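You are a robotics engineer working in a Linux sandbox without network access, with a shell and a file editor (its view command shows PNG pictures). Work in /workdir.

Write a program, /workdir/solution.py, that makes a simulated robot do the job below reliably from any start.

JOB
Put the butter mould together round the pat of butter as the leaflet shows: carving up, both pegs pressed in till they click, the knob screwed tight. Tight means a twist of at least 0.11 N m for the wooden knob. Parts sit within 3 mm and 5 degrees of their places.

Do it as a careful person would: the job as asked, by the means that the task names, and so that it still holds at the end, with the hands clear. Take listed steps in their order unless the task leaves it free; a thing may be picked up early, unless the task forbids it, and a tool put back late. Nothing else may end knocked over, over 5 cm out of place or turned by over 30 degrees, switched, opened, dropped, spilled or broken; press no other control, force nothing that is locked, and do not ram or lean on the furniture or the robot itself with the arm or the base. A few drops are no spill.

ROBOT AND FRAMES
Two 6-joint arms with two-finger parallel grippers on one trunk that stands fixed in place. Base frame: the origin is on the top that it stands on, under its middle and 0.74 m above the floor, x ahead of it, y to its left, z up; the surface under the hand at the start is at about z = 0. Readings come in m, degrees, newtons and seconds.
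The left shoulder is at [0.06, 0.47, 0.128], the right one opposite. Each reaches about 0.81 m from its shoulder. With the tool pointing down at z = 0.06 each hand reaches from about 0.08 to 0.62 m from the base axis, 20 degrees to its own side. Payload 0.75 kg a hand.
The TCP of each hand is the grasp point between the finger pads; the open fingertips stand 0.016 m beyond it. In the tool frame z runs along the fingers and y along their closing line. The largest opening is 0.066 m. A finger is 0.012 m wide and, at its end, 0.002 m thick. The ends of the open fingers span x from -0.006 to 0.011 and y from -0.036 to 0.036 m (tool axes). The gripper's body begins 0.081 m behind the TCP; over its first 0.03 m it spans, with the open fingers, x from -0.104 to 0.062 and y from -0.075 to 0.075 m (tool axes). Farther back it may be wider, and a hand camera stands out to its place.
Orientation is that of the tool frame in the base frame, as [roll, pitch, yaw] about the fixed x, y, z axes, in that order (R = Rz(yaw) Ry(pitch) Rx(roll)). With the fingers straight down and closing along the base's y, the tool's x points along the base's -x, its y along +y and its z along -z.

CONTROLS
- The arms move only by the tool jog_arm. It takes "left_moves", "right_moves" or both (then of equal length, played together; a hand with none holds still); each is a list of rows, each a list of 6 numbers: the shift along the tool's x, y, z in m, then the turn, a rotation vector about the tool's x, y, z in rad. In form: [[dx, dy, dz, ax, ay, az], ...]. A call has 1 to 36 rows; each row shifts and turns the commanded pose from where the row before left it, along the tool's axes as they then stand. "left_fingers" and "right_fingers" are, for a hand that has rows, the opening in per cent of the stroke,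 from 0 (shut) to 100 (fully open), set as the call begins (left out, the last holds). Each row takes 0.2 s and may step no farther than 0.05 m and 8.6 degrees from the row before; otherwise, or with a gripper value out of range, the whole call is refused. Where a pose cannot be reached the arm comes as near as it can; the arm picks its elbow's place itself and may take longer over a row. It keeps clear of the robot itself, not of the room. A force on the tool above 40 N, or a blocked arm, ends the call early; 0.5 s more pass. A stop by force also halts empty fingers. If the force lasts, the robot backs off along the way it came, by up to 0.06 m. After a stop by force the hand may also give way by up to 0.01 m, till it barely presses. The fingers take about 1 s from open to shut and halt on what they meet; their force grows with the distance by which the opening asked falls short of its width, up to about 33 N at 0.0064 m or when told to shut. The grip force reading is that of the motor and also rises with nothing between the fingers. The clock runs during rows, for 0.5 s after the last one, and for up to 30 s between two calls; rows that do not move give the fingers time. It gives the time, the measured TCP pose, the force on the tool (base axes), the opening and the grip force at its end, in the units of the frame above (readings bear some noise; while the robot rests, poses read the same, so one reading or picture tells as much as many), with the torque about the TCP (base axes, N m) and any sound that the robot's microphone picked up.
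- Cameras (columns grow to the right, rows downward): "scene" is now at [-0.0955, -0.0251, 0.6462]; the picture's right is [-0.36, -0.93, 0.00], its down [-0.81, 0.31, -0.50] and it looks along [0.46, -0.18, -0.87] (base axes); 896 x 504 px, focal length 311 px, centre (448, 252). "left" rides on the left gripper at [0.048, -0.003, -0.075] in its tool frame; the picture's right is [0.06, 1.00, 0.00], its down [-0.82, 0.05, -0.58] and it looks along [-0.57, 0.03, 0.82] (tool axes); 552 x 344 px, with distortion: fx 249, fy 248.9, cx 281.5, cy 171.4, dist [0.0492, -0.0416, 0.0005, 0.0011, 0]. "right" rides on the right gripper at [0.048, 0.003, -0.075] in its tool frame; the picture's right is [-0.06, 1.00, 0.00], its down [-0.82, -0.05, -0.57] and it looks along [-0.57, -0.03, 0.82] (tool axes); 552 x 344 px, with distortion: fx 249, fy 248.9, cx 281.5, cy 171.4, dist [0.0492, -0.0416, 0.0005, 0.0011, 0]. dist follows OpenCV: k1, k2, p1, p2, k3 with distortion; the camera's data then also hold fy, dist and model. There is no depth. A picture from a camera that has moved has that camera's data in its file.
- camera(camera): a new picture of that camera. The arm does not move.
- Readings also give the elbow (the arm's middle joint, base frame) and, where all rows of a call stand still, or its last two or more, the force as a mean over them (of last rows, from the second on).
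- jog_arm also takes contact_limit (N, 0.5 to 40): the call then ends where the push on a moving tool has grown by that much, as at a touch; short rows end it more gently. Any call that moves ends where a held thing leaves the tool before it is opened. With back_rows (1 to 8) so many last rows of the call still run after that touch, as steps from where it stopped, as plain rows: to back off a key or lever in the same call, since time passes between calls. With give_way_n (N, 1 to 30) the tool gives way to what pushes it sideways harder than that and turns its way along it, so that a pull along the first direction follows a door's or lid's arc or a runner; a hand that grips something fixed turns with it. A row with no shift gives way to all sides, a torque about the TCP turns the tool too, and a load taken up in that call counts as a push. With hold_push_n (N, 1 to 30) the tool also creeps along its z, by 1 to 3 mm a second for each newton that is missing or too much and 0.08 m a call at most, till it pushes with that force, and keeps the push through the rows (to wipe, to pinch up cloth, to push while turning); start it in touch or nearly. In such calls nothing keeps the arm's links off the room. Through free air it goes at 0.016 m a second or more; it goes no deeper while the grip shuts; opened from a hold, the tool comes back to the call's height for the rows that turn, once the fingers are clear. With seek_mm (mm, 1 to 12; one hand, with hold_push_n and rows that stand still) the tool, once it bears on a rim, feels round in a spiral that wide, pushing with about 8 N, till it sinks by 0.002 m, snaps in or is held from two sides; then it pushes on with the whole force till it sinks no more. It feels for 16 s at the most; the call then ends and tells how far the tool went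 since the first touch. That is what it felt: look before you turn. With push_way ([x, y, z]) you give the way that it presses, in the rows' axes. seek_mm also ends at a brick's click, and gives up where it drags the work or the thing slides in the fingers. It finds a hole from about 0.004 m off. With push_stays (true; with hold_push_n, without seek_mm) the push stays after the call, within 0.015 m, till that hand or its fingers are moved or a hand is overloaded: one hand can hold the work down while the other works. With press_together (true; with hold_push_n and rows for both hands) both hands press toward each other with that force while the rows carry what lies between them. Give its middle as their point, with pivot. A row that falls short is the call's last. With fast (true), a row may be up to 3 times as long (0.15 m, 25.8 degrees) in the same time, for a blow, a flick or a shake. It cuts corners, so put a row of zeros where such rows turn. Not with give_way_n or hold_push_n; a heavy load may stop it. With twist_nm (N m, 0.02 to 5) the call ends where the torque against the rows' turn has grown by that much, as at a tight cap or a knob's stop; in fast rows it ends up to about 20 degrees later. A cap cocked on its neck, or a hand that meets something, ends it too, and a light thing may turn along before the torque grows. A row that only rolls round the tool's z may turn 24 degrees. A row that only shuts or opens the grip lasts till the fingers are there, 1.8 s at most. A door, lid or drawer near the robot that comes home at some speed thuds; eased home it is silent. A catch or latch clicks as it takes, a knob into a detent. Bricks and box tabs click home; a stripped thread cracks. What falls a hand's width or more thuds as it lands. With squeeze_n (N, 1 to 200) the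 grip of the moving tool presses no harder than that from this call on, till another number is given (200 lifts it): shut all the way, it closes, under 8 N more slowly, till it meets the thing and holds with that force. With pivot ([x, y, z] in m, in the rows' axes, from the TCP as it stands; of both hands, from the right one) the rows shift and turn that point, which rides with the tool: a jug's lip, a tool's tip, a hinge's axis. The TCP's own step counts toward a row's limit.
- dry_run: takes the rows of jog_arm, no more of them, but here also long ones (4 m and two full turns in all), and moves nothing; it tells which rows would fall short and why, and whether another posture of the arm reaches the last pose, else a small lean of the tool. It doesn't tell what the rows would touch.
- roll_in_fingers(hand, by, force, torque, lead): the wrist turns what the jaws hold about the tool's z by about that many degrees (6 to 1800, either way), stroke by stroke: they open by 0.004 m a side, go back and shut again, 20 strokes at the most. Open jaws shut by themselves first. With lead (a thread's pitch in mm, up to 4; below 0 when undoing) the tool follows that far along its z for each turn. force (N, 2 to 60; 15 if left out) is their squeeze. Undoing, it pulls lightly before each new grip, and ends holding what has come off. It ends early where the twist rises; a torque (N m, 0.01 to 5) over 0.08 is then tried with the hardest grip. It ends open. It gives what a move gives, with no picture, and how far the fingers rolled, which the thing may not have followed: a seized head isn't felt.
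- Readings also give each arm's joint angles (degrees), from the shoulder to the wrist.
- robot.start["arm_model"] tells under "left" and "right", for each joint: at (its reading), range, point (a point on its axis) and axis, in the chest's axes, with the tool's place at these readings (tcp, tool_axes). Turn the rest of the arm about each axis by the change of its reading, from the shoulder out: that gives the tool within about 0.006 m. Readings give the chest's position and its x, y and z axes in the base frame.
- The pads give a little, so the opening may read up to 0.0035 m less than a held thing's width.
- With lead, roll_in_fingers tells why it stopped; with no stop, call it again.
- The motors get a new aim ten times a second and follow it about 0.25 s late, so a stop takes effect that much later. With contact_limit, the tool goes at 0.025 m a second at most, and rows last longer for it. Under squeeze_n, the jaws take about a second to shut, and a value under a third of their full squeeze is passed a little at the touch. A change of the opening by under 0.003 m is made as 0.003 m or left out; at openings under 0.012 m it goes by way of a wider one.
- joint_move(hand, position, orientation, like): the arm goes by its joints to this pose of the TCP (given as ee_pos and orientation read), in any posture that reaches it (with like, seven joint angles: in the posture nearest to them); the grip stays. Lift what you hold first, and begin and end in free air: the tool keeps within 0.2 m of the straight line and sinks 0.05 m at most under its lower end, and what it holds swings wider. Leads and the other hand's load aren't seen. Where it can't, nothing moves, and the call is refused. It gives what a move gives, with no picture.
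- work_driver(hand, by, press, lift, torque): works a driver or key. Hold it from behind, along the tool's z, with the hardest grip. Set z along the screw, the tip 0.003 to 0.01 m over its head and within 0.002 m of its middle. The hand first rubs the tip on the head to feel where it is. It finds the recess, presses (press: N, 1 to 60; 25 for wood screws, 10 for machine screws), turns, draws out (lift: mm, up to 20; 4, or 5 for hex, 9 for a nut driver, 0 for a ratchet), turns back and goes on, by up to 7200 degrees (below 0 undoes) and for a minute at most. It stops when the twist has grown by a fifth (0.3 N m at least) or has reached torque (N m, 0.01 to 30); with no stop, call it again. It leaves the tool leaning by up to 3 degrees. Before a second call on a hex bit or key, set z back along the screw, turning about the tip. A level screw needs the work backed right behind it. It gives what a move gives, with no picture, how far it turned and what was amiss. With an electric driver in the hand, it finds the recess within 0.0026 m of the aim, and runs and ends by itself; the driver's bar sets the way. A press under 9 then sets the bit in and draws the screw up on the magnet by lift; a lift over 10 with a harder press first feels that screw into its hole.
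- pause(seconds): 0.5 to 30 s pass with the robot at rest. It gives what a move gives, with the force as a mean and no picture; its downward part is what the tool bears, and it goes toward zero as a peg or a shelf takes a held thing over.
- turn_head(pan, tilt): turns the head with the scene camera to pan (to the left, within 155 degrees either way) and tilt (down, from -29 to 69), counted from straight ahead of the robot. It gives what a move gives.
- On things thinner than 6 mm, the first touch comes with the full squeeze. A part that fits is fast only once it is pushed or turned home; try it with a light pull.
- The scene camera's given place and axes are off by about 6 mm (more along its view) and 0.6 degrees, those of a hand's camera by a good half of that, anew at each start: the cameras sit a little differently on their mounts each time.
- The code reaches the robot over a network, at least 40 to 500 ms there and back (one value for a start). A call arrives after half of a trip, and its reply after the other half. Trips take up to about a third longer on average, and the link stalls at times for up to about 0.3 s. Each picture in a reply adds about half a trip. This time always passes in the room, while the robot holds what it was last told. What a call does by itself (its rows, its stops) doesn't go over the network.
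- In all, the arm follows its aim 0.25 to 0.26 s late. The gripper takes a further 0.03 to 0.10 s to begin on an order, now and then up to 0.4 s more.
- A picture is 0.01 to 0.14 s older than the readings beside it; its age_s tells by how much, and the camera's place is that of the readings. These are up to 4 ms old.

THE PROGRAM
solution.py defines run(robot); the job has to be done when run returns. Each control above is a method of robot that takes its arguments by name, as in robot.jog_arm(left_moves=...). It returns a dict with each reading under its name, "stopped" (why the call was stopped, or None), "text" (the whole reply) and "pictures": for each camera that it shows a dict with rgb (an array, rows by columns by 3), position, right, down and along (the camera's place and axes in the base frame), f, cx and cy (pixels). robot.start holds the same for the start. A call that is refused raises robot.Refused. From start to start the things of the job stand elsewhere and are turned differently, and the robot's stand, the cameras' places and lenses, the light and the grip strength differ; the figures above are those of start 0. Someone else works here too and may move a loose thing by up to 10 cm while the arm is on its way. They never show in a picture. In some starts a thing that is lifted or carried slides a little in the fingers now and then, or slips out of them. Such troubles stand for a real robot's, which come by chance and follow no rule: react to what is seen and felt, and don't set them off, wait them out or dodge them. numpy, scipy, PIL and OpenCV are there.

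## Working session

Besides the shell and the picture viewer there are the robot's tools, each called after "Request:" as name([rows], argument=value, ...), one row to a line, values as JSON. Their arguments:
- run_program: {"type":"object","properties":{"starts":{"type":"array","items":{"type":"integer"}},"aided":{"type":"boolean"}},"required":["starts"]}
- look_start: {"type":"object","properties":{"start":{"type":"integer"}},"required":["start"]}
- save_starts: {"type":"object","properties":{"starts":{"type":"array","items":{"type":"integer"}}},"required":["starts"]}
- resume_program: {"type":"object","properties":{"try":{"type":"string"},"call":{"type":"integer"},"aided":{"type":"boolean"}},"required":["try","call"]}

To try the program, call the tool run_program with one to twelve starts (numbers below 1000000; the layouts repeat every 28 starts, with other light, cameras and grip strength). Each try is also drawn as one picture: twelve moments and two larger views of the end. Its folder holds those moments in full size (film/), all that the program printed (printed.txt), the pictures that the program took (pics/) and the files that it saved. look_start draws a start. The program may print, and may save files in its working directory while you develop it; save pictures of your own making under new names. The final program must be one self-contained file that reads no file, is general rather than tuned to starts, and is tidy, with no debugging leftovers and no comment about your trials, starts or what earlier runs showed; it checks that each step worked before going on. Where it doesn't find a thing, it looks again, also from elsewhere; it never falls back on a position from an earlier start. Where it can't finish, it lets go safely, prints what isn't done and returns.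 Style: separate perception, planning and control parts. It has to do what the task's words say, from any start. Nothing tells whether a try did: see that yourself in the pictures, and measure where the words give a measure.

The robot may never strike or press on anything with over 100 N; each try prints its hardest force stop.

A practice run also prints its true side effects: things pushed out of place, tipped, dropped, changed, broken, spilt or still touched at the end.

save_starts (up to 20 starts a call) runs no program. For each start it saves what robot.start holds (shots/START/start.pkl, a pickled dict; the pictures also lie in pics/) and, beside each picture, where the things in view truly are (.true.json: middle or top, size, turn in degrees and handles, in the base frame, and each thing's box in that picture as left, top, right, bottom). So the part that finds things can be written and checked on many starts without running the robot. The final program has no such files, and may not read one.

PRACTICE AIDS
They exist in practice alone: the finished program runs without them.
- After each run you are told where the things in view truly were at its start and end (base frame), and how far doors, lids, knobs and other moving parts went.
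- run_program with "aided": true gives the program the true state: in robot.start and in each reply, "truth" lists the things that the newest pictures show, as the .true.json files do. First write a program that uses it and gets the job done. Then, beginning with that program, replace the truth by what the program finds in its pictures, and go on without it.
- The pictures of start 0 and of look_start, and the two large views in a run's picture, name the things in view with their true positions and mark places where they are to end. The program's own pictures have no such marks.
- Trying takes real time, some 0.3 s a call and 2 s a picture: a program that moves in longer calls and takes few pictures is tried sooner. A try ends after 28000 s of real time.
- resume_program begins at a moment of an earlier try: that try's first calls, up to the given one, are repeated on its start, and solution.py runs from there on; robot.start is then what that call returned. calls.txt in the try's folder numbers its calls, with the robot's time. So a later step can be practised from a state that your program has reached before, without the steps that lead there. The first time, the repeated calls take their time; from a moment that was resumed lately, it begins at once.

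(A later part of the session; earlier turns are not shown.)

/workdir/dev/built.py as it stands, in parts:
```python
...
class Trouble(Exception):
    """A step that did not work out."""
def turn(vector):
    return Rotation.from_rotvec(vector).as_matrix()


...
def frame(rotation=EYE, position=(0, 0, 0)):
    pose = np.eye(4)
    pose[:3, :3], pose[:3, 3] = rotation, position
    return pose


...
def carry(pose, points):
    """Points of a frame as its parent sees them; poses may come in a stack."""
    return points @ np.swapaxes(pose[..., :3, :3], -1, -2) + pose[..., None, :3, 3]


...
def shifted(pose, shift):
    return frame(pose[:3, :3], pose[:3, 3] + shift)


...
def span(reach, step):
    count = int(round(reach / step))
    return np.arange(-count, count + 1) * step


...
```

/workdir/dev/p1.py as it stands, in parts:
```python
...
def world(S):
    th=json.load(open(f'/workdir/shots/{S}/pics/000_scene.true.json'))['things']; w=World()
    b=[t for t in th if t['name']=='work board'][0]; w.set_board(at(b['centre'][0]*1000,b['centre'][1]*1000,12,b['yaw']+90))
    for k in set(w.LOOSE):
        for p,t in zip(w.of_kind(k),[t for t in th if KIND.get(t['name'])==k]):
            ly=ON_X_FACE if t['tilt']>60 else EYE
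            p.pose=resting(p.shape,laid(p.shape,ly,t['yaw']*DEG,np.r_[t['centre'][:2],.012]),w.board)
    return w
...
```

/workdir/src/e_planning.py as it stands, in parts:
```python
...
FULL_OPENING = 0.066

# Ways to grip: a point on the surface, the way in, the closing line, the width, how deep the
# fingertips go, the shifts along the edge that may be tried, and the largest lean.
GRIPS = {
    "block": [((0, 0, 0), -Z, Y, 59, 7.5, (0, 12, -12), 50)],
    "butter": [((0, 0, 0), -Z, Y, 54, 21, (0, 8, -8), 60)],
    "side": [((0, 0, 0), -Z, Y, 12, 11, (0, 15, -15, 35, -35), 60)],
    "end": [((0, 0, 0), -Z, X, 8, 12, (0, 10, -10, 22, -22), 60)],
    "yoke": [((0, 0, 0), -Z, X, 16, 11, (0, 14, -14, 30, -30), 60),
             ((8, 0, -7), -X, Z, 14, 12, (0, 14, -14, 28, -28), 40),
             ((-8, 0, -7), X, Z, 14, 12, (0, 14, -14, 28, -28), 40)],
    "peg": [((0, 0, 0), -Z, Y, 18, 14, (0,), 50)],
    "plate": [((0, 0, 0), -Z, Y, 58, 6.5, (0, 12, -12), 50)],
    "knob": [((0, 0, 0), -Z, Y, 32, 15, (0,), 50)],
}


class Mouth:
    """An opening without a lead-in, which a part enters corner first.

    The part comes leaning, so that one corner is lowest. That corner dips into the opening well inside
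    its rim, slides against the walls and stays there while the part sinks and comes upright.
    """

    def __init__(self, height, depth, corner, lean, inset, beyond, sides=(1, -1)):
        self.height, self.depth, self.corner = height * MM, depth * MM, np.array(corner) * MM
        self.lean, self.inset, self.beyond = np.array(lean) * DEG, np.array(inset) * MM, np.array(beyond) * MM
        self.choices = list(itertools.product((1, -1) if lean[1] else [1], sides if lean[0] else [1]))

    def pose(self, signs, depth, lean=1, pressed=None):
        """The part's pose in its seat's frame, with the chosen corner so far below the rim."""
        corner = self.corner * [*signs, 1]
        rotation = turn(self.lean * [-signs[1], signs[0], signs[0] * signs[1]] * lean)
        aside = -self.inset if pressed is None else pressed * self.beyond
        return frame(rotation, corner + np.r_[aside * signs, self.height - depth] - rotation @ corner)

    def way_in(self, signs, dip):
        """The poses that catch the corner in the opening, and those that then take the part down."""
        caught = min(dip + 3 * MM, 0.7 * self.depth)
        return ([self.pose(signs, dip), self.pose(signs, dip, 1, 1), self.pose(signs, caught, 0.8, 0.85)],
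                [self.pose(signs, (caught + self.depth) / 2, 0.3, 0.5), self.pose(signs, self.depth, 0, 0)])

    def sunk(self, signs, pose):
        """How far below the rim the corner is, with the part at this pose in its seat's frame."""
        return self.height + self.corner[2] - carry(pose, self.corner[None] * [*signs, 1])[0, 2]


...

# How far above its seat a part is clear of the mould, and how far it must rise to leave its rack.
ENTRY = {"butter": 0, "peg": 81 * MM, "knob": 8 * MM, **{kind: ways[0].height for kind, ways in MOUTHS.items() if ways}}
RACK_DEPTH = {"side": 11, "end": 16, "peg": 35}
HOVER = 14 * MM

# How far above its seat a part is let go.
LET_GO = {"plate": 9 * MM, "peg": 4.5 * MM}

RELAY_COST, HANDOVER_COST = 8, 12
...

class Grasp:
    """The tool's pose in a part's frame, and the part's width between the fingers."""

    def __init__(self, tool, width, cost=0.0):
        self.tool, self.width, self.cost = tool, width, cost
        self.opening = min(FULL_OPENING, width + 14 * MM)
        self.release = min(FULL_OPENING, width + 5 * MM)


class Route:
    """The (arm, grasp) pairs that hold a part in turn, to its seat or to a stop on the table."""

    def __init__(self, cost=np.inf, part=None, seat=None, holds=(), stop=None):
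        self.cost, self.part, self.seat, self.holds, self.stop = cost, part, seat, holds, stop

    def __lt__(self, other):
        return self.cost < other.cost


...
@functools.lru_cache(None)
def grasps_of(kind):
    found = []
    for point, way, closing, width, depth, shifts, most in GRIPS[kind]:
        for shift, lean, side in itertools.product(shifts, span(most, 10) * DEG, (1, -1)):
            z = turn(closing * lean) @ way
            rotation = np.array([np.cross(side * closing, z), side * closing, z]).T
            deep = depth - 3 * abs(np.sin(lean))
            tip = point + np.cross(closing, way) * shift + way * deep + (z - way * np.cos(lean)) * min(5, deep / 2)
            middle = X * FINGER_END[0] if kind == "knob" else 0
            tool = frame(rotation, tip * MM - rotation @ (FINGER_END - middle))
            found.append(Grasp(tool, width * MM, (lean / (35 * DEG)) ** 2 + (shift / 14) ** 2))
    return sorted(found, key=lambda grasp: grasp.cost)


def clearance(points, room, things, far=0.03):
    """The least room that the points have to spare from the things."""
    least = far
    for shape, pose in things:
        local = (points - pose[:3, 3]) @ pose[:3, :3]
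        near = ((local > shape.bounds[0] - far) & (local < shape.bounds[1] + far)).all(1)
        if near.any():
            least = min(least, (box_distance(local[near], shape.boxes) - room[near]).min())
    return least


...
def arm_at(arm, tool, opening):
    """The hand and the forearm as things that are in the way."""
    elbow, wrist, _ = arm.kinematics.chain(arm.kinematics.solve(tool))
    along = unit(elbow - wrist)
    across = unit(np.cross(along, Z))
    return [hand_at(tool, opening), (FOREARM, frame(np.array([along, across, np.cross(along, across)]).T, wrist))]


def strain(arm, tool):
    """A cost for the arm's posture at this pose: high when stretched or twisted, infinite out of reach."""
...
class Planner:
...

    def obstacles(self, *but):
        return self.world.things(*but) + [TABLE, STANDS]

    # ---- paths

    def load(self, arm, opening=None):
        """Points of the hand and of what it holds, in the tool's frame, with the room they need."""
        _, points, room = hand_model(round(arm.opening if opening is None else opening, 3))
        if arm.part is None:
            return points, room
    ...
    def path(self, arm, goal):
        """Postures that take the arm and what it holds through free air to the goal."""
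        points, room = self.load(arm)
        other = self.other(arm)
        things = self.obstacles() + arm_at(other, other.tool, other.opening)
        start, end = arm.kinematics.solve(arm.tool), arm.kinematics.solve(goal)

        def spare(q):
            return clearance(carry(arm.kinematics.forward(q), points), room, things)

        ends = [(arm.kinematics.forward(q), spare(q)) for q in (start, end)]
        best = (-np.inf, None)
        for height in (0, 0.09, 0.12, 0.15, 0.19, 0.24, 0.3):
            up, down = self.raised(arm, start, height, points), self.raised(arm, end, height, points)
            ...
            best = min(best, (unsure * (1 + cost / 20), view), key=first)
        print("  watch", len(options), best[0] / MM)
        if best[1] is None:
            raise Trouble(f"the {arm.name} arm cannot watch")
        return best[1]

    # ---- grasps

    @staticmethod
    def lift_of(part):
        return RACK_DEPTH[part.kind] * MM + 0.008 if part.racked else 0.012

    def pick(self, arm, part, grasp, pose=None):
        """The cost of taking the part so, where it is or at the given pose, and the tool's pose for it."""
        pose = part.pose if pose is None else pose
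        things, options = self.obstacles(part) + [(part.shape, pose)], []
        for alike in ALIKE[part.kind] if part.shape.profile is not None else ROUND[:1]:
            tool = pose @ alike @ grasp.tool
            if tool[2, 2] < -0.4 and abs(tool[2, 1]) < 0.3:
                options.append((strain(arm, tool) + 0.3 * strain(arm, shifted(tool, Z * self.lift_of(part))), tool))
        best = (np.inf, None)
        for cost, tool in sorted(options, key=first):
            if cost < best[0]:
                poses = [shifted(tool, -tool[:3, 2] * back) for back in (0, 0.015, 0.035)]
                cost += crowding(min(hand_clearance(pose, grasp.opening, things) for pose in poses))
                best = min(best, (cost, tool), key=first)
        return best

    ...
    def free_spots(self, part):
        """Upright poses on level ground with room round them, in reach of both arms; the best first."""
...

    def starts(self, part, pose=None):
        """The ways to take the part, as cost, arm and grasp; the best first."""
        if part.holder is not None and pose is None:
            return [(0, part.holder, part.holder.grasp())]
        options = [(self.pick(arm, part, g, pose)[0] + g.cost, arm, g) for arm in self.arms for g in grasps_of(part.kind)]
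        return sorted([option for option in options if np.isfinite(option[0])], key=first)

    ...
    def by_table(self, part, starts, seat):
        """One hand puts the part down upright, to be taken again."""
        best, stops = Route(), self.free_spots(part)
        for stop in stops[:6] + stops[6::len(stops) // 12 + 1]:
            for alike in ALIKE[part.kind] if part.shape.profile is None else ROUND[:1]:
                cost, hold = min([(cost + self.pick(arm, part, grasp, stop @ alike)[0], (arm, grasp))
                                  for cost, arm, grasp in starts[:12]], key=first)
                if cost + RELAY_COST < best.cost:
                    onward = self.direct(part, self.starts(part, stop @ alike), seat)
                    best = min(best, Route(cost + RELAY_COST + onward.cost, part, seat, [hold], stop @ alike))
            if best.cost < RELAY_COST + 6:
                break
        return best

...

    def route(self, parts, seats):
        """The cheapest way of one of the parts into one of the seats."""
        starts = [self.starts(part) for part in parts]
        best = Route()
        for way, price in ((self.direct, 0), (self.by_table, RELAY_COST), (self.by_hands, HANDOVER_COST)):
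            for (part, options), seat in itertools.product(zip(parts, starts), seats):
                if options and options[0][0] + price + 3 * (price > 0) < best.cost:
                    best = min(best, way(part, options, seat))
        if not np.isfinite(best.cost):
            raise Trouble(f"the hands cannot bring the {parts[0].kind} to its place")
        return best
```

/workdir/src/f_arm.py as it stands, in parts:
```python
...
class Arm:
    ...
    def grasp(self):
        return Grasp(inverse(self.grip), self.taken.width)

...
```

```bash
cd /workdir; cat dev/s1.py; python - <<'E'
p='src/e_planning.py'; s=open(p).read()
old=s[s.index("# Ways to grip:"):s.index("class Mouth:")]
new='''# Ways to grip: a point on the surface, the way in, the closing line, the width, how deep the
# fingertips go, how far the grip may shift along the edge and in what steps, and the largest lean.
GRIPS = {
    "block": [((0, 0, 0), -Z, Y, 59, 7, 36, 12, 50)],
    "butter": [((0, 0, 0), -Z, Y, 54, 21, 16, 8, 60)],
    "side": [((0, 0, 0), -Z, Y, 12, 11, 36, 18, 60)],
    "end": [((0, 0, 0), -Z, X, 8, 12, 22, 11, 60)],
    "yoke": [((0, 0, 0), -Z, X, 16, 11, 30, 15, 60)]
    + [((8 * face, 0, -7), -face * X, Z, 14, 12, 28, 14, 40) for face in (1, -1)]
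    + [((8 * face, 48 * leg, -27), -face * X, Y, 10, 12, 0, 1, 30) for face in (1, -1) for leg in (1, -1)],
    "peg": [((0, 0, 0), -Z, Y, 18, 14, 0, 1, 60)],
    "plate": [((0, 0, 0), -Z, Y, 58, 6.5, 36, 12, 50)],
    "knob": [((0, 0, 0), -Z, Y, 32, 15, 0, 1, 60)],
}


'''
s=s.replace(old,new)
old=s[s.index("class Grasp:"):s.index("class Route:")]
new='''class Grasp:
    """The tool's pose in a part's frame, the part's width between the fingers and how wide they come."""

    def __init__(self, tool, width, gap=14 * MM, cost=0.0):
        self.tool, self.width, self.cost = tool, width, cost
        self.opening = min(FULL_OPENING, width + gap)
        self.release = min(FULL_OPENING, width + 6 * MM)


'''
s=s.replace(old,new)
old=s[s.index("def grasps_of(kind):"):s.index("def clearance(")]
new='''def grasps_of(kind, cramped=False):
    """The grasps of a kind of part, the best first; for cramped places also shallow and narrow ones."""
    found = []
    styles = [(1, 14, 0)] + cramped * [(1, 8, 2), (0.6, 14, 3), (0.6, 8, 5)]
    for point, way, closing, width, depth, reach, step, most in GRIPS[kind]:
        for shift, lean, side, (share, gap, price) in itertools.product(
                span(reach, step), span(most, 10) * DEG, (1, -1), styles):
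            z = turn(closing * lean) @ way
            rotation = np.array([np.cross(side * closing, z), side * closing, z]).T
            deep = share * depth - 3 * abs(np.sin(lean))
            tip = point + np.cross(closing, way) * shift + way * deep + (z - way * np.cos(lean)) * min(5, deep / 2)
            middle = X * FINGER_END[0] if kind == "knob" else 0
            tool = frame(rotation, tip * MM - rotation @ (FINGER_END - middle))
            price += (lean / (35 * DEG)) ** 2 + (shift / (1.1 * step)) ** 2 + abs(point[1]) / 12
            found.append(Grasp(tool, width * MM, gap * MM, price))
    return sorted(found, key=lambda grasp: grasp.cost)


'''
s=s.replace(old,new)
s=s.replace('''# How far above its seat a part is clear of the mould, and how far it must rise to leave its rack.''','''# How far above its seat a part is clear of the mould, and how much higher it waits.''')
s=s.replace('''RACK_DEPTH = {"side": 11, "end": 16, "peg": 35}
''','')
s=s.replace('''    @staticmethod
    def lift_of(part):
        return RACK_DEPTH[part.kind] * MM + 0.008 if part.racked else 0.012
''','''    def lift_of(self, part, pose):
        """How far the part must rise from this pose to be clear of what is round it."""
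        points, things = carry(pose, part.shape.skin), self.obstacles(part)
        return next((lift for lift in np.arange(0.015, 0.11, 0.005)
                     if clearance(points + Z * lift, 0 * points[:, 0], things) > 0.008), 0.11)
''')
s=s.replace("strain(arm, shifted(tool, Z * self.lift_of(part)))","strain(arm, shifted(tool, Z * RISE.get(part.kind, 0.02)))")
s=s.replace('''# How far above its seat a part is let go.
''','''# How far a part rises out of its rack, and how far above its seat it is let go.
RISE = {"end": 0.03, "peg": 0.05}
''')
s=s.replace('''    def obstacles(self, *but):
        return self.world.things(*but) + [TABLE, STANDS]
''','''    def obstacles(self, *but):
        return self.world.things(*but) + [TABLE, STANDS]

    def beside(self, arm):
        """The other arm and what it holds."""
        other = self.other(arm)
        held = [(other.part.shape, other.tool @ other.grip)] if other.part else []
        return arm_at(other, other.tool, other.opening) + held
''')
s=s.replace('''        other = self.other(arm)
        things = self.obstacles() + arm_at(other, other.tool, other.opening)
''','''        things = self.obstacles() + self.beside(arm)
''')
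s=s.replace('''    def starts(self, part, pose=None):''','''    def starts(self, part, pose=None, cramped=False):''')
s=s.replace('''        options = [(self.pick(arm, part, g, pose)[0] + g.cost, arm, g) for arm in self.arms for g in grasps_of(part.kind)]
''','''        options = [(self.pick(arm, part, grasp, pose)[0] + grasp.cost, arm, grasp)
                   for arm in self.arms for grasp in grasps_of(part.kind, cramped)]
''')
s=s.replace('''        best, stops = Route(), self.free_spots(part)
''','''        best, stops = Route(), [] if part.kind in RACKED else self.free_spots(part)
''')
old=s[s.index("    def route(self, parts, seats):"):]
new='''    def route(self, parts, seats):
        """The cheapest way of one of the parts into one of the seats."""
        best = Route()
        for cramped in (False, True):
            starts = [self.starts(part, cramped=cramped) for part in parts]
            for way, price in ((self.direct, 0), (self.by_table, RELAY_COST), (self.by_hands, HANDOVER_COST)):
                for (part, options), seat in itertools.product(zip(parts, starts), seats):
                    if options and options[0][0] + price + 3 * (price > 0) < best.cost:
                        best = min(best, way(part, options, seat))
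            if best.cost < 25:
                break
        if not np.isfinite(best.cost):
            raise Trouble(f"the hands cannot bring the {parts[0].kind} to its place")
        return best
'''
s=s.replace(old,new)
open(p,'w').write(s)
E
cd dev; (timeout 560 python p1.py 2 3 21 24 > /tmp/p1a.txt 2>&1 & timeout 560 python p1.py 22 26 9 17 11 > /tmp/p1b.txt 2>&1; wait); sort -n /tmp/p1a.txt /tmp/p1b.txt
```

```text
exec(open('load.py').read())
ims=[]
for f in sorted(_g.glob('../runs/0[01][09]_*/log.pkl')):
    st,L=pickle.load(open(f,'rb')); r=L[-1][3]; p=Picture(r['pictures']['scene']); t0=time.time()
    import json; r['truth']=json.load(open(f'../shots/{int(f[17:19])%28}/pics/000_scene.true.json'))['things']+r['truth']
    sv=Survey(p); b=sv.board(); tb=[t for t in r['truth'] if t['name']=='work board'][0]
    level=frame(turn(Z*np.arctan2(b.pose[1,0],b.pose[0,0])),np.r_[b.pose[:2,3],BOARD_TOP]); p.pose=level@inverse(b.pose)@p.pose; board=level
    off=board[:2,3]-tb['centre'][:2]
    s=f'{f[17:19]} b{b.quality:.2f} {off*1000} '
    others=[(SHAPES['board'],board)]+[(SHAPES[k],board@T) for k in RACKED for T in RACKED[k]]+[(LEAFLET[0],board@LEAFLET[1])]
    for k in ('base','butter','plate','block','yoke','yoke','knob'):
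        fit=sv.find(k,board,others); others.append((SHAPES[k],fit.pose))
        c=carry(fit.pose,SHAPES[k].bounds.mean(0)[None])[0]; t=min([t for t in r['truth'] if KIND.get(t['name'])==k],key=lambda t:np.linalg.norm(c-t['centre']))
        tilt=np.degrees(np.arccos(fit.pose[2,2])); ax=fit.pose[:3,1]; dy=(np.degrees(np.arctan2(ax[1],ax[0]))-90-t['yaw']+90)%180-90
        s+=f"| {k[:4]} {fit.quality:.2f} {np.linalg.norm(c[:2]-off-t['centre'][:2])*1000:.0f}mm {dy*(k!='knob'):.0f} {tilt:.0f}/{t['tilt']}"
    print(s,f'{time.time()-t0:.0f}s'); ims.append(overlay(p,others,4,(470,200,700,340)))
sheet([ims[i] for i in (0,5,6,9)],cols=2)
2: bl 2L0| bu 5L30| si 1R0 2R10| en 1R0 3R20| yo 2L0 2R0| pe 0L10 1L20| pl 3L0| kn 0L0| 9s
3: bl 2L0| bu 0L0| si 1R0 2R20| en 1R0 3R20| yo 2R0 10R0@0.14,0.00 2L0| pe 1L20 1R20| pl 8L0| kn 0L0| 10s
9: bl 3L20| bu 2L20| si 1R0 2R10| en 1R0 1R0| yo 2R0 2R0| pe 1R10 1R20| pl 11L10| kn 8L0@0.14,0.00 0R0| 12s
11: bl 2L10| bu 1L10| si 1R0 1R0| en 1R0 1R0| yo 2R0 21R90L10| pe 0R0 0R10| pl 6L0| kn 9L0@0.12,0.00 0R0| 16s
17: bl 2L0| bu 1L0| si 2R10 8R50| en 2R10 5R30| yo 2R10 10R0@0.14,0.00 2L0| pe 1L20 1L20| pl 4L0| kn 0L0| 10s
21: bl !!!| bu 0L0| si 1R0 2R10| en 1R0 2R0| yo 2R0 4R10| pe 1R10 1L20| pl 3L0| kn 0L0| 11s
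22: bl 2L10| bu 0L10| si 1R0 2R10| en 1R0 1R0| yo 2R0 22R80L0| pe 1R10 1R20| pl 5L0| kn 8L0@0.14,0.00 0R0| 12s
24: bl 2L10| bu !!!| si 2R20 21R50L10| en 2R10 3L20| yo 2L0 22R80L0| pe 0L10 1L20| pl 3L0| kn 0L0| 10s
26: bl 2L0| bu 0L0| si 1R0 21R30L40| en 1R0 1R0| yo 2R0 3R10| pe 0L10 1R20| pl 3L0| kn 0L0| 8s
```

```bash
cd /workdir && wc -l src/*.py
```

```text
  185 src/a_geometry.py
  237 src/b_models.py
  391 src/c_perception.py
  130 src/d_world.py
  447 src/e_planning.py
  147 src/f_arm.py
  206 src/g_job.py
 1743 total
```

```bash
cd /workdir && cat src/a_*.py src/b_*.py
```

```text
"""Assembles the butter mould with two arms, as its leaflet shows.

The file has five parts: geometry, the models of the things, perception,
planning, and control. Poses are 4 x 4 matrices in the base frame, in metres.
"""
import copy
import functools
import itertools

import cv2
import numpy as np
from scipy.optimize import least_squares, linprog
from scipy.spatial import cKDTree
from scipy.spatial.transform import Rotation

# ======================================================================
# Geometry
# ======================================================================

MM = 1e-3
DEG = np.pi / 180
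EYE = np.eye(3)
X, Y, Z = EYE


class Trouble(Exception):
    """A step that did not work out."""


def turn(vector):
    return Rotation.from_rotvec(vector).as_matrix()


def turn_vector(rotation):
    return Rotation.from_matrix(rotation).as_rotvec()


def frame(rotation=EYE, position=(0, 0, 0)):
    pose = np.eye(4)
    pose[:3, :3], pose[:3, 3] = rotation, position
    return pose


def at(x, y, z, yaw=0):
    """A level pose, from millimetres and degrees."""
    return frame(turn(Z * yaw * DEG), np.array([x, y, z]) * MM)


def inverse(pose):
    return frame(pose[:3, :3].T, -pose[:3, :3].T @ pose[:3, 3])


def carry(pose, points):
    """Points of a frame as its parent sees them; poses may come in a stack."""
    return points @ np.swapaxes(pose[..., :3, :3], -1, -2) + pose[..., None, :3, 3]


def nudged(pose, change):
    """The pose shifted and turned about its own origin, along its parent's axes."""
    return frame(turn(change[3:]) @ pose[:3, :3], pose[:3, 3] + change[:3])


def shifted(pose, shift):
    return frame(pose[:3, :3], pose[:3, 3] + shift)


def difference(pose, other):
    """The change by which `nudged` takes `other` to `pose`."""
    return np.r_[pose[:3, 3] - other[:3, 3], turn_vector(pose[:3, :3] @ other[:3, :3].T)]


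def lever(arm):
    """Turns a change of a pose into the change of a pose that is fixed to it, so far off."""
    return np.block([[EYE, np.cross(arm, EYE)], [0 * EYE, EYE]])


def apart(pose, other):
    change = difference(pose, other)
    return np.linalg.norm(change[:3]), np.linalg.norm(change[3:])


def line(start, end, step, twist=None):
    """Evenly spaced poses after `start` and up to `end`."""
    count = int(max(np.divide(apart(end, start), [step, twist or step / MM * 0.4 * DEG]))) + 1
    return [nudged(start, difference(end, start) * (k + 1) / count) for k in range(count)]


def unit(vectors):
    return vectors / (np.linalg.norm(vectors, axis=-1, keepdims=True) + 1e-12)


def span(reach, step):
    count = int(round(reach / step))
    return np.arange(-count, count + 1) * step


def spread(shift, tilt):
    """Six standard deviations from millimetres and degrees, one or three of each."""
    return np.r_[np.broadcast_to(shift, 3) * MM, np.broadcast_to(tilt, 3) * DEG]


def box(x0, x1, y0, y1, z0, z1):
    """Lower and upper corner of a box, from millimetres."""
    return np.sort(np.array([[x0, y0, z0], [x1, y1, z1]], float), axis=0) * MM


def box_distance(points, boxes):
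    """Signed distance from each point to the nearest of the boxes."""
    excess = np.abs(points[..., None, :] - boxes.mean(1)) - (boxes[:, 1] - boxes[:, 0]) / 2
    outside = np.sqrt((np.maximum(excess, 0) ** 2).sum(-1))
    return (outside + np.minimum(excess.max(-1), 0)).min(-1)


def box_points(bounds, step):
    """Points that cover the faces of a box."""
    axes = [np.linspace(low, high, 1 + int(np.ceil((high - low) / step))) for low, high in bounds.T]
    points = np.array(list(itertools.product(*axes)))
    return points[(np.isclose(points, bounds[0]) | np.isclose(points, bounds[1])).any(1)]


def behind(points, eye, boxes):
    """Which points the boxes hide from the eye."""
    ray = eye - points
    ray[np.abs(ray) < 1e-12] = 1e-12
    first = (boxes[:, 0] + 0.05 * MM - points[:, None]) / ray[:, None]
    second = (boxes[:, 1] - 0.05 * MM - points[:, None]) / ray[:, None]
    enter, leave = np.minimum(first, second).max(2), np.maximum(first, second).min(2)
    return ((leave > np.maximum(enter, 0)) & (enter < 1)).any(1)


class Kinematics:
    """One arm's chain of six joints; the angles carry the right arm's signs."""

    UPPER_ARM = np.array([0.05955, 0, 0.3])
    FOREARM, HAND = 0.3, 0.1998
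    BEND = np.arctan2(UPPER_ARM[0], UPPER_ARM[2])
    LOW = np.array([-100, -100, 22, -150, 8, -170]) * DEG
    HIGH = np.array([100, 68, 170, 150, 123, 170]) * DEG

    def __init__(self, shoulder):
        self.shoulder = np.array(shoulder, float)

    @staticmethod
    def about_z(angle):
        c, s = np.cos(angle), np.sin(angle)
        return np.array([[c, -s, 0], [s, c, 0], [0, 0, 1]])

    @staticmethod
    def about_y(angle):
        c, s = np.cos(angle), np.sin(angle)
        return np.array([[c, 0, s], [0, 1, 0], [-s, 0, c]])

    def chain(self, q):
        """The elbow's place, the wrist's place and the tool's pose."""
        upper = self.about_z(q[0]) @ self.about_y(q[1])
        fore = upper @ self.about_y(q[2])
        tool = fore @ self.about_z(q[3]) @ self.about_y(q[4]) @ self.about_z(q[5])
        elbow = self.shoulder + upper @ self.UPPER_ARM
        wrist = elbow + fore[:, 2] * self.FOREARM
        return elbow, wrist, frame(tool, wrist + tool[:, 2] * self.HAND)

    def forward(self, q):
        return self.chain(q)[2]

    def solve(self, pose):
        """Joint angles for the pose, elbow up; the arm is straight where it is out of reach."""
        wrist = pose[:3, 3] - pose[:3, 2] * self.HAND - self.shoulder
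        upper, fore = np.linalg.norm(self.UPPER_ARM), self.FOREARM
        bend = np.arccos(np.clip((wrist @ wrist - upper ** 2 - fore ** 2) / (2 * upper * fore), -1, 1))
        waist = np.arctan2(wrist[1], wrist[0])
        shoulder = (np.arctan2(np.hypot(wrist[0], wrist[1]), wrist[2]) - self.BEND
                    - np.arctan2(fore * np.sin(bend), upper + fore * np.cos(bend)))
        elbow = bend + self.BEND
        rest = (self.about_z(waist) @ self.about_y(shoulder + elbow)).T @ pose[:3, :3]
        return np.array([waist, shoulder, elbow, np.arctan2(rest[1, 2], rest[0, 2]),
                         np.arccos(np.clip(rest[2, 2], -1, 1)), np.arctan2(rest[2, 1], -rest[2, 0])])

    def levers(self, q):
        """How far the tool sinks for each radian that a joint turns."""
        height = self.forward(q)[2, 3]
        return np.array([height - self.forward(q + 1e-4 * step)[2, 3] for step in np.eye(6)]) / 1e-4

    def within_limits(self, q):
        return bool(np.all(q > self.LOW) and np.all(q < self.HIGH))


# ======================================================================
# Models of the things (millimetres; a part's origin is the middle of its top)
# ======================================================================


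class Solid:
    """Boxes that hide what lies behind them and are in the way."""

    def __init__(self, boxes):
        self.boxes = np.array(boxes)
        self.bounds = np.array([self.boxes[:, 0].min(0), self.boxes[:, 1].max(0)])


class Shape(Solid):
    """A solid of boxes less boxes, or a turned profile, with the edges that pictures show.

    Marks are thin lines that help to find the shape but not to measure it; their edge numbers are negative.
    """

    def __init__(self, add=(), cut=(), circles=(), lines=(), marks=(), profile=None, rounding=0):
        self.rounding = rounding * MM
        self.profile = None if profile is None else np.array(profile, float) * MM
        segments = [np.array(line, float) * MM for line in lines]
        circles = [np.array(circle, float) * MM for circle in circles]
        if profile is None:
            boxes, edges = self.carve(add, cut)
            segments += [edge - np.sign(edge - boxes[0].mean(0)) * self.rounding for edge in edges]
        else:
            pairs = zip(profile, profile[1:])
            boxes = [box(-r, r, -r, r, z0, z1) for (r0, z0), (r1, z1) in pairs for r in [0.42 * (r0 + r1)]
                     if z0 > z1]
            circles += [np.array([0, 0, z, r]) for r, z in self.profile]
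        pieces = [self.along_line(*segment) for segment in segments]
        pieces += [self.along_circle(*circle) for circle in circles]
        marks = [self.along_line(*np.array(mark, float) * MM) for mark in marks]
        self.points, self.tangents, edge = self.joined(marks + pieces)
        self.edge = edge - len(marks)
        super().__init__(boxes)
        self.skin = np.concatenate([box_points(b, 8 * MM) for b in self.boxes])
        self.core = np.concatenate([0.6 * box_points(b, 12 * MM) + 0.4 * b.mean(0) for b in self.boxes])

    @staticmethod
    def carve(add, cut):
        """Boxes that fill the solid, and its edges."""
        corners = np.array(list(add) + list(cut))
        grid = [np.unique(corners[:, :, axis].round(7)) for axis in range(3)]
        middles = np.stack(np.meshgrid(*[(g[1:] + g[:-1]) / 2 for g in grid], indexing="ij"), -1)
        full = np.zeros(middles.shape[:3], bool)
        for boxes, value in ((add, True), (cut, False)):
            for low, high in boxes:
                full[np.all((middles > low) & (middles < high), -1)] = value
        edges = []
        for axis in range(3):
            i, j = [other for other in range(3) if other != axis]
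            cells = np.pad(full, 1).astype(int).transpose(i, j, axis)
            sharp = (cells[1:, 1:] + cells[:-1, 1:] + cells[1:, :-1] + cells[:-1, :-1]) % 2
            for a, b in zip(*np.nonzero(sharp.any(2))):
                for ends in np.nonzero(np.diff(sharp[a, b]))[0].reshape(-1, 2):
                    edge = np.zeros((2, 3))
                    edge[:, i], edge[:, j], edge[:, axis] = grid[i][a], grid[j][b], grid[axis][ends]
                    edges.append(edge)
        boxes, left = [], full.copy()
        while left.any():
            low = np.array(np.unravel_index(np.argmax(left), left.shape))
            high = low + 1
            for axis, step in enumerate(np.eye(3, dtype=int)):
                while high[axis] < full.shape[axis] and full[tuple(map(slice, low, high + step))].all():
                    high = high + step
                while low[axis] > 0 and full[tuple(map(slice, low - step, high))].all():
                    low = low - step
            left[tuple(map(slice, low, high))] = False
            boxes.append([[grid[axis][corner[axis]] for axis in range(3)] for corner in (low, high)])
        return np.array(boxes), edges

    @staticmethod
    def along_line(start, end):
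        length = np.linalg.norm(end - start)
        count = int(np.clip(length / (1.5 * MM), 1, 45))
        margin = min(0.5, 0.7 * MM / length)
        share = margin + (1 - 2 * margin) * (np.arange(count) + 0.5) / count
        return start + (end - start) * share[:, None], np.tile(unit(end - start), (count, 1))

    @staticmethod
    def along_circle(x, y, z, radius):
        angle = np.linspace(0, 2 * np.pi, int(np.clip(radius * 4 / MM, 12, 40)), endpoint=False)
        cos, sin, zero = np.cos(angle), np.sin(angle), 0 * angle
        return [x, y, z] + radius * np.c_[cos, sin, zero], np.c_[-sin, cos, zero]

    @staticmethod
    def joined(pieces):
        edge = np.concatenate([[k] * len(points) for k, (points, _) in enumerate(pieces)])
        return np.concatenate([p for p, _ in pieces]), np.concatenate([t for _, t in pieces]), edge

    def outline(self, eye):
        """The edge points that the shape itself leaves in sight, their tangents and edge numbers."""
        points, tangents, edge = self.points, self.tangents, self.edge
        if self.profile is not None:
            points, tangents, edge, seen = self.turned_outline(eye)
        elif self.rounding:
            outward = np.sign(points - self.bounds.mean(0)) * (1 - np.abs(tangents))
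            normal = unit(np.cross(tangents, eye - points))
            normal *= np.sign((normal * outward).sum(1))[:, None]
            points, seen = points + normal * self.rounding, (normal * outward > -1e-6).all(1)
        else:
            seen = ~behind(points, eye, self.boxes)
        return points[seen], tangents[seen], edge[seen]

    def turned_outline(self, eye):
        """The top's rim, and the line along which the smooth surface turns away from the eye."""
        (radii, heights), points = self.profile.T, self.points
        slopes = np.diff(np.r_[[[0, 0]], self.profile, [[0, heights[-1]]]], axis=0)
        outward = (unit(points[:, :2]) * (eye - points)[:, :2]).sum(1)
        facing = [slopes[k, 0] * (eye - points)[:, 2] > slopes[k, 1] * outward for k in (self.edge, self.edge + 1)]
        keep = (facing[0] != facing[1]) | (self.edge == 0)
        points, tangents, edge = points[keep], self.tangents[keep], np.minimum(self.edge[keep], 1)
        bearing, distance = np.arctan2(eye[1], eye[0]), np.hypot(eye[0], eye[1]) + 1e-9
        for (r0, z0), (r1, z1) in zip(self.profile, self.profile[1:]):
            cos = (r0 + (r1 - r0) / (z1 - z0 - 1e-9) * (eye[2] - z0)) / distance
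            for side in (1, -1) if abs(cos) < 1 else ():
                out = turn(Z * (bearing + side * np.arccos(cos))) @ X
                more, along = self.along_line(out * r0 + Z * z0, out * r1 + Z * z1)
                points, tangents = np.r_[points, more], np.r_[tangents, side * along]
                edge = np.r_[edge, [1] * len(more)]
        probe = points + unit(eye - points) * np.geomspace(0.5 * MM, 0.11, 40)[:, None, None]
        radius = np.interp(-probe[..., 2], -heights, radii, left=0, right=0)
        return points, tangents, edge, ~(np.hypot(probe[..., 0], probe[..., 1]) < radius - 0.03 * MM).any(0)


class Group(Solid):
    """Shapes that stand square to one another, as one shape."""

    def __init__(self, members):
        self.members = members
        super().__init__([np.sort(carry(pose, b), axis=0) for shape, pose in members for b in shape.boxes])
        self.core = np.concatenate([carry(pose, shape.core) for shape, pose in members])

    def outline(self, eye):
        pieces = []
        for k, (shape, pose) in enumerate(self.members):
            points, tangents, edge = shape.outline(carry(inverse(pose), eye[None])[0])
            pieces.append((carry(pose, points), tangents @ pose[:3, :3].T, np.where(edge < 0, edge, edge + 1000 * k)))
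        points, tangents, edge = map(np.concatenate, zip(*pieces))
        seen = ~behind(points, eye, self.boxes)
        return points[seen], tangents[seen], edge[seen]


def both_ends(*boxes):
    return [b for one in boxes for b in (one, np.sort(one * [-1, 1, 1], axis=0))]


def both_sides(*boxes):
    return [b for one in boxes for b in (one, np.sort(one * [1, -1, 1], axis=0))]


BOARD_TOP, BASE_TOP = 12 * MM, 32 * MM
SHAPES = {
    "base": Shape([box(-105, 105, -60, 60, -20, 0)],
                  [box(-49.9, 49.9, -29.9, 29.9, -4, 1)] + both_sides(box(-30.4, 30.4, 31.6, 40.4, -12, 1)),
                  circles=[(73, 0, 0, 4.3), (-73, 0, 0, 4.3)]),
    "block": Shape([box(-49.5, 49.5, -29.5, 29.5, -12, 0)], circles=[(0, 0, 0, 5.2)],
                   marks=[[(-41, y, 0), (41, y, 0)] for y in (-23.9, 23.9)]
                   + [[(x, -20, 0), (x, 20, 0)] for x in (-44.4, 44.4)]),
    "butter": Shape([box(-47, 47, -27, 27, -40, 0)], rounding=4.2),
    "side": Shape([box(-90, 90, -6, 6, -62, 0), box(-30, 30, -4, 4, -72, -62)],
                  both_ends(box(49.6, 58.6, 1, 7, -63, 1), box(64.6, 81.5, -7, 7, -8, 1))),
    "end": Shape([box(-4, 4, -34.5, 34.5, -62, 0)]),
    "yoke": Shape([box(-8, 8, -53, 53, -34, 0)], [box(-9, 9, -43, 43, -35, -14)], circles=[(0, 0, 0, 4.6)]),
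    "peg": Shape(profile=[(5, 0), (9, -4), (9, -15), (4, -15), (4, -92.5), (3.4, -94.6), (2, -96), (0.1, -96.5)]),
    "plate": Shape([box(-49, 49, -29, 29, -12, 0)]),
    "knob": Shape(profile=[(12, 0), (16, -5), (15.1, -17.7), (10.2, -23), (9.8, -32)]),
    "board": Shape([box(-155, 155, -420, 420, -12, 0), box(23, 127, -280, -190, 0, 14),
                    box(-127, -43, -223, -147, 0, 16), box(69, 101, -50, 50, 0, 34.5)]),
}

# What else is in the way: the leaflet (in the work board's frame), the table, the camera's pole and the arms' feet.
LEAFLET = Solid([box(0, 20, -235, 235, 0, 300)]), at(165, 272, -12) @ frame(turn(Y * 28 * DEG))
TABLE = Solid([box(-500, 1200, -1200, 1200, -500, 0)]), np.eye(4)
STANDS = Solid([box(-50, 65, -55, 55, 0, 30), box(-60, 40, -35, 35, 0, 200), box(-90, 15, -35, 35, 0, 400)]
               + both_sides(box(-150, 110, 365, 575, 0, 22), box(0, 170, 420, 530, 0, 22),
                            box(-20, 140, 392, 548, 0, 170))), np.eye(4)

FOREARM = Solid([box(-30, 330, -35, 35, -35, 35)])

# Log red over green, log blue over green and log green, each against the work board's.
RED_WOOD, PALE_WOOD, DARK_WOOD = (1.35, -1.16, -0.3), (0.69, -0.69, 1.1), (1.1, -0.7, -1.4)
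COLOURS = {"base": RED_WOOD, "plate": RED_WOOD, "butter": (0.52, -1.44, 1.5), "yoke": DARK_WOOD,
           "knob": DARK_WOOD, "block": PALE_WOOD, "side": PALE_WOOD, "end": PALE_WOOD, "peg": PALE_WOOD}

# Where the racks hold their parts, in the work board's frame.
RACKED = {"side": [at(43, -235, 76, -90), at(107, -235, 76, -90)],
          "end": [at(-85, -161, 62, -90), at(-85, -209, 62, -90)],
          "peg": [at(85, 28, 96.5), at(85, -28, 96.5)]}

# Where the parts belong, in the base's frame, and the turns that leave each part as it is.
SEATS = {"block": [at(0, 0, 8)], "butter": [at(0, 0, 48)], "side": [at(0, -36, 62), at(0, 36, 62, 180)],
         "end": [at(54.1, 0, 62), at(-54.1, 0, 62)], "yoke": [at(73, 0, 68), at(-73, 0, 68)],
         "peg": [at(73, 0, 83.5), at(-73, 0, 83.5)], "plate": [at(0, 0, 60)], "knob": [at(0, 0, 92)]}
ROUND = [at(0, 0, 0, yaw) for yaw in range(0, 360, 20)]
ALIKE = {kind: {"side": ROUND[:1], "peg": ROUND, "knob": ROUND}.get(kind, ROUND[::9]) for kind in SEATS}

# The ways in which a loose part may lie.
ON_X_FACE, ON_Y_FACE = turn(Y * 90 * DEG), turn(X * 90 * DEG)
LYING = {"yoke": [EYE, ON_X_FACE], "side": [ON_Y_FACE, ON_Y_FACE.T], "end": [ON_X_FACE], "peg": [ON_X_FACE]}

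# The edges of a finger that its camera sees, from the finger's inner face.
FINGER_TIP, FINGER_HEEL = np.array([9.13, 0.23, 17.19]) * MM, np.array([-0.82, -0.25, 15.99]) * MM
FINGER_INNER, FINGER_OUTER = np.array([-21.35, 5.53, -40]) * MM, np.array([15.18, 15.58, -15]) * MM
FINGER_END, PADS = np.array([4, 0, 16.5]) * MM, np.array([4, 0, 11.5]) * MM


def on_finger(points, side, opening):
    return points * [1, side, 1] + Y * side * opening / 2


def finger_shape(opening):
    lines = [(FINGER_TIP, FINGER_HEEL), (FINGER_HEEL, FINGER_INNER), (FINGER_TIP, FINGER_OUTER)]
    return Shape([box(-1, 1, -1, 1, -301, -300)],
                 lines=[on_finger(np.array(line), side, opening) / MM for line in lines for side in (1, -1)])


@functools.lru_cache(None)
def hand_model(opening):
    """The hand as a shape, and points on it with the room that each of them needs."""
    levels = np.array([17, 14, 10, 5, 0, -8, -18, -30, -42, -56, -74.0])
    back = np.interp(-levels, [-17, 42, 56, 74], [-1, -33, -33, -22])
    front = np.interp(-levels, [-17, 42, 56, 74], [9.5, 26, 26, 22])
    inner = opening / MM / 2 + np.interp(-levels, [-10, 42], [0, 4])
    outer = opening / MM / 2 + np.interp(-levels, [-17, 42], [2, 29])
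    finger = np.array([(x, side * y, z) for z, x0, x1, y0, y1 in zip(levels, back, front, inner, outer)
                       for x in np.linspace(x0, x1, 5) for y in (y0, y1) for side in (1, -1)]) * MM
    body = [box(-28, 28, -76, 76, -106, -74), box(35, 63, -13, 13, -88, -62),
            box(-110, -28, -23, 23, -137, -82), box(-35, 35, -38, 38, -225, -106)]
    points = np.concatenate([finger] + [box_points(b, 14 * MM) for b in body])
    slabs = both_sides(*[box(back[k + 1], front[k + 1], inner[k], outer[k + 1], levels[k + 1], levels[k])
                         for k in range(len(levels) - 1)])
    return Solid(np.array(slabs + body)), points, np.interp(-points[:, 2], [-0.005, 0.07], [0, 0.007])
```

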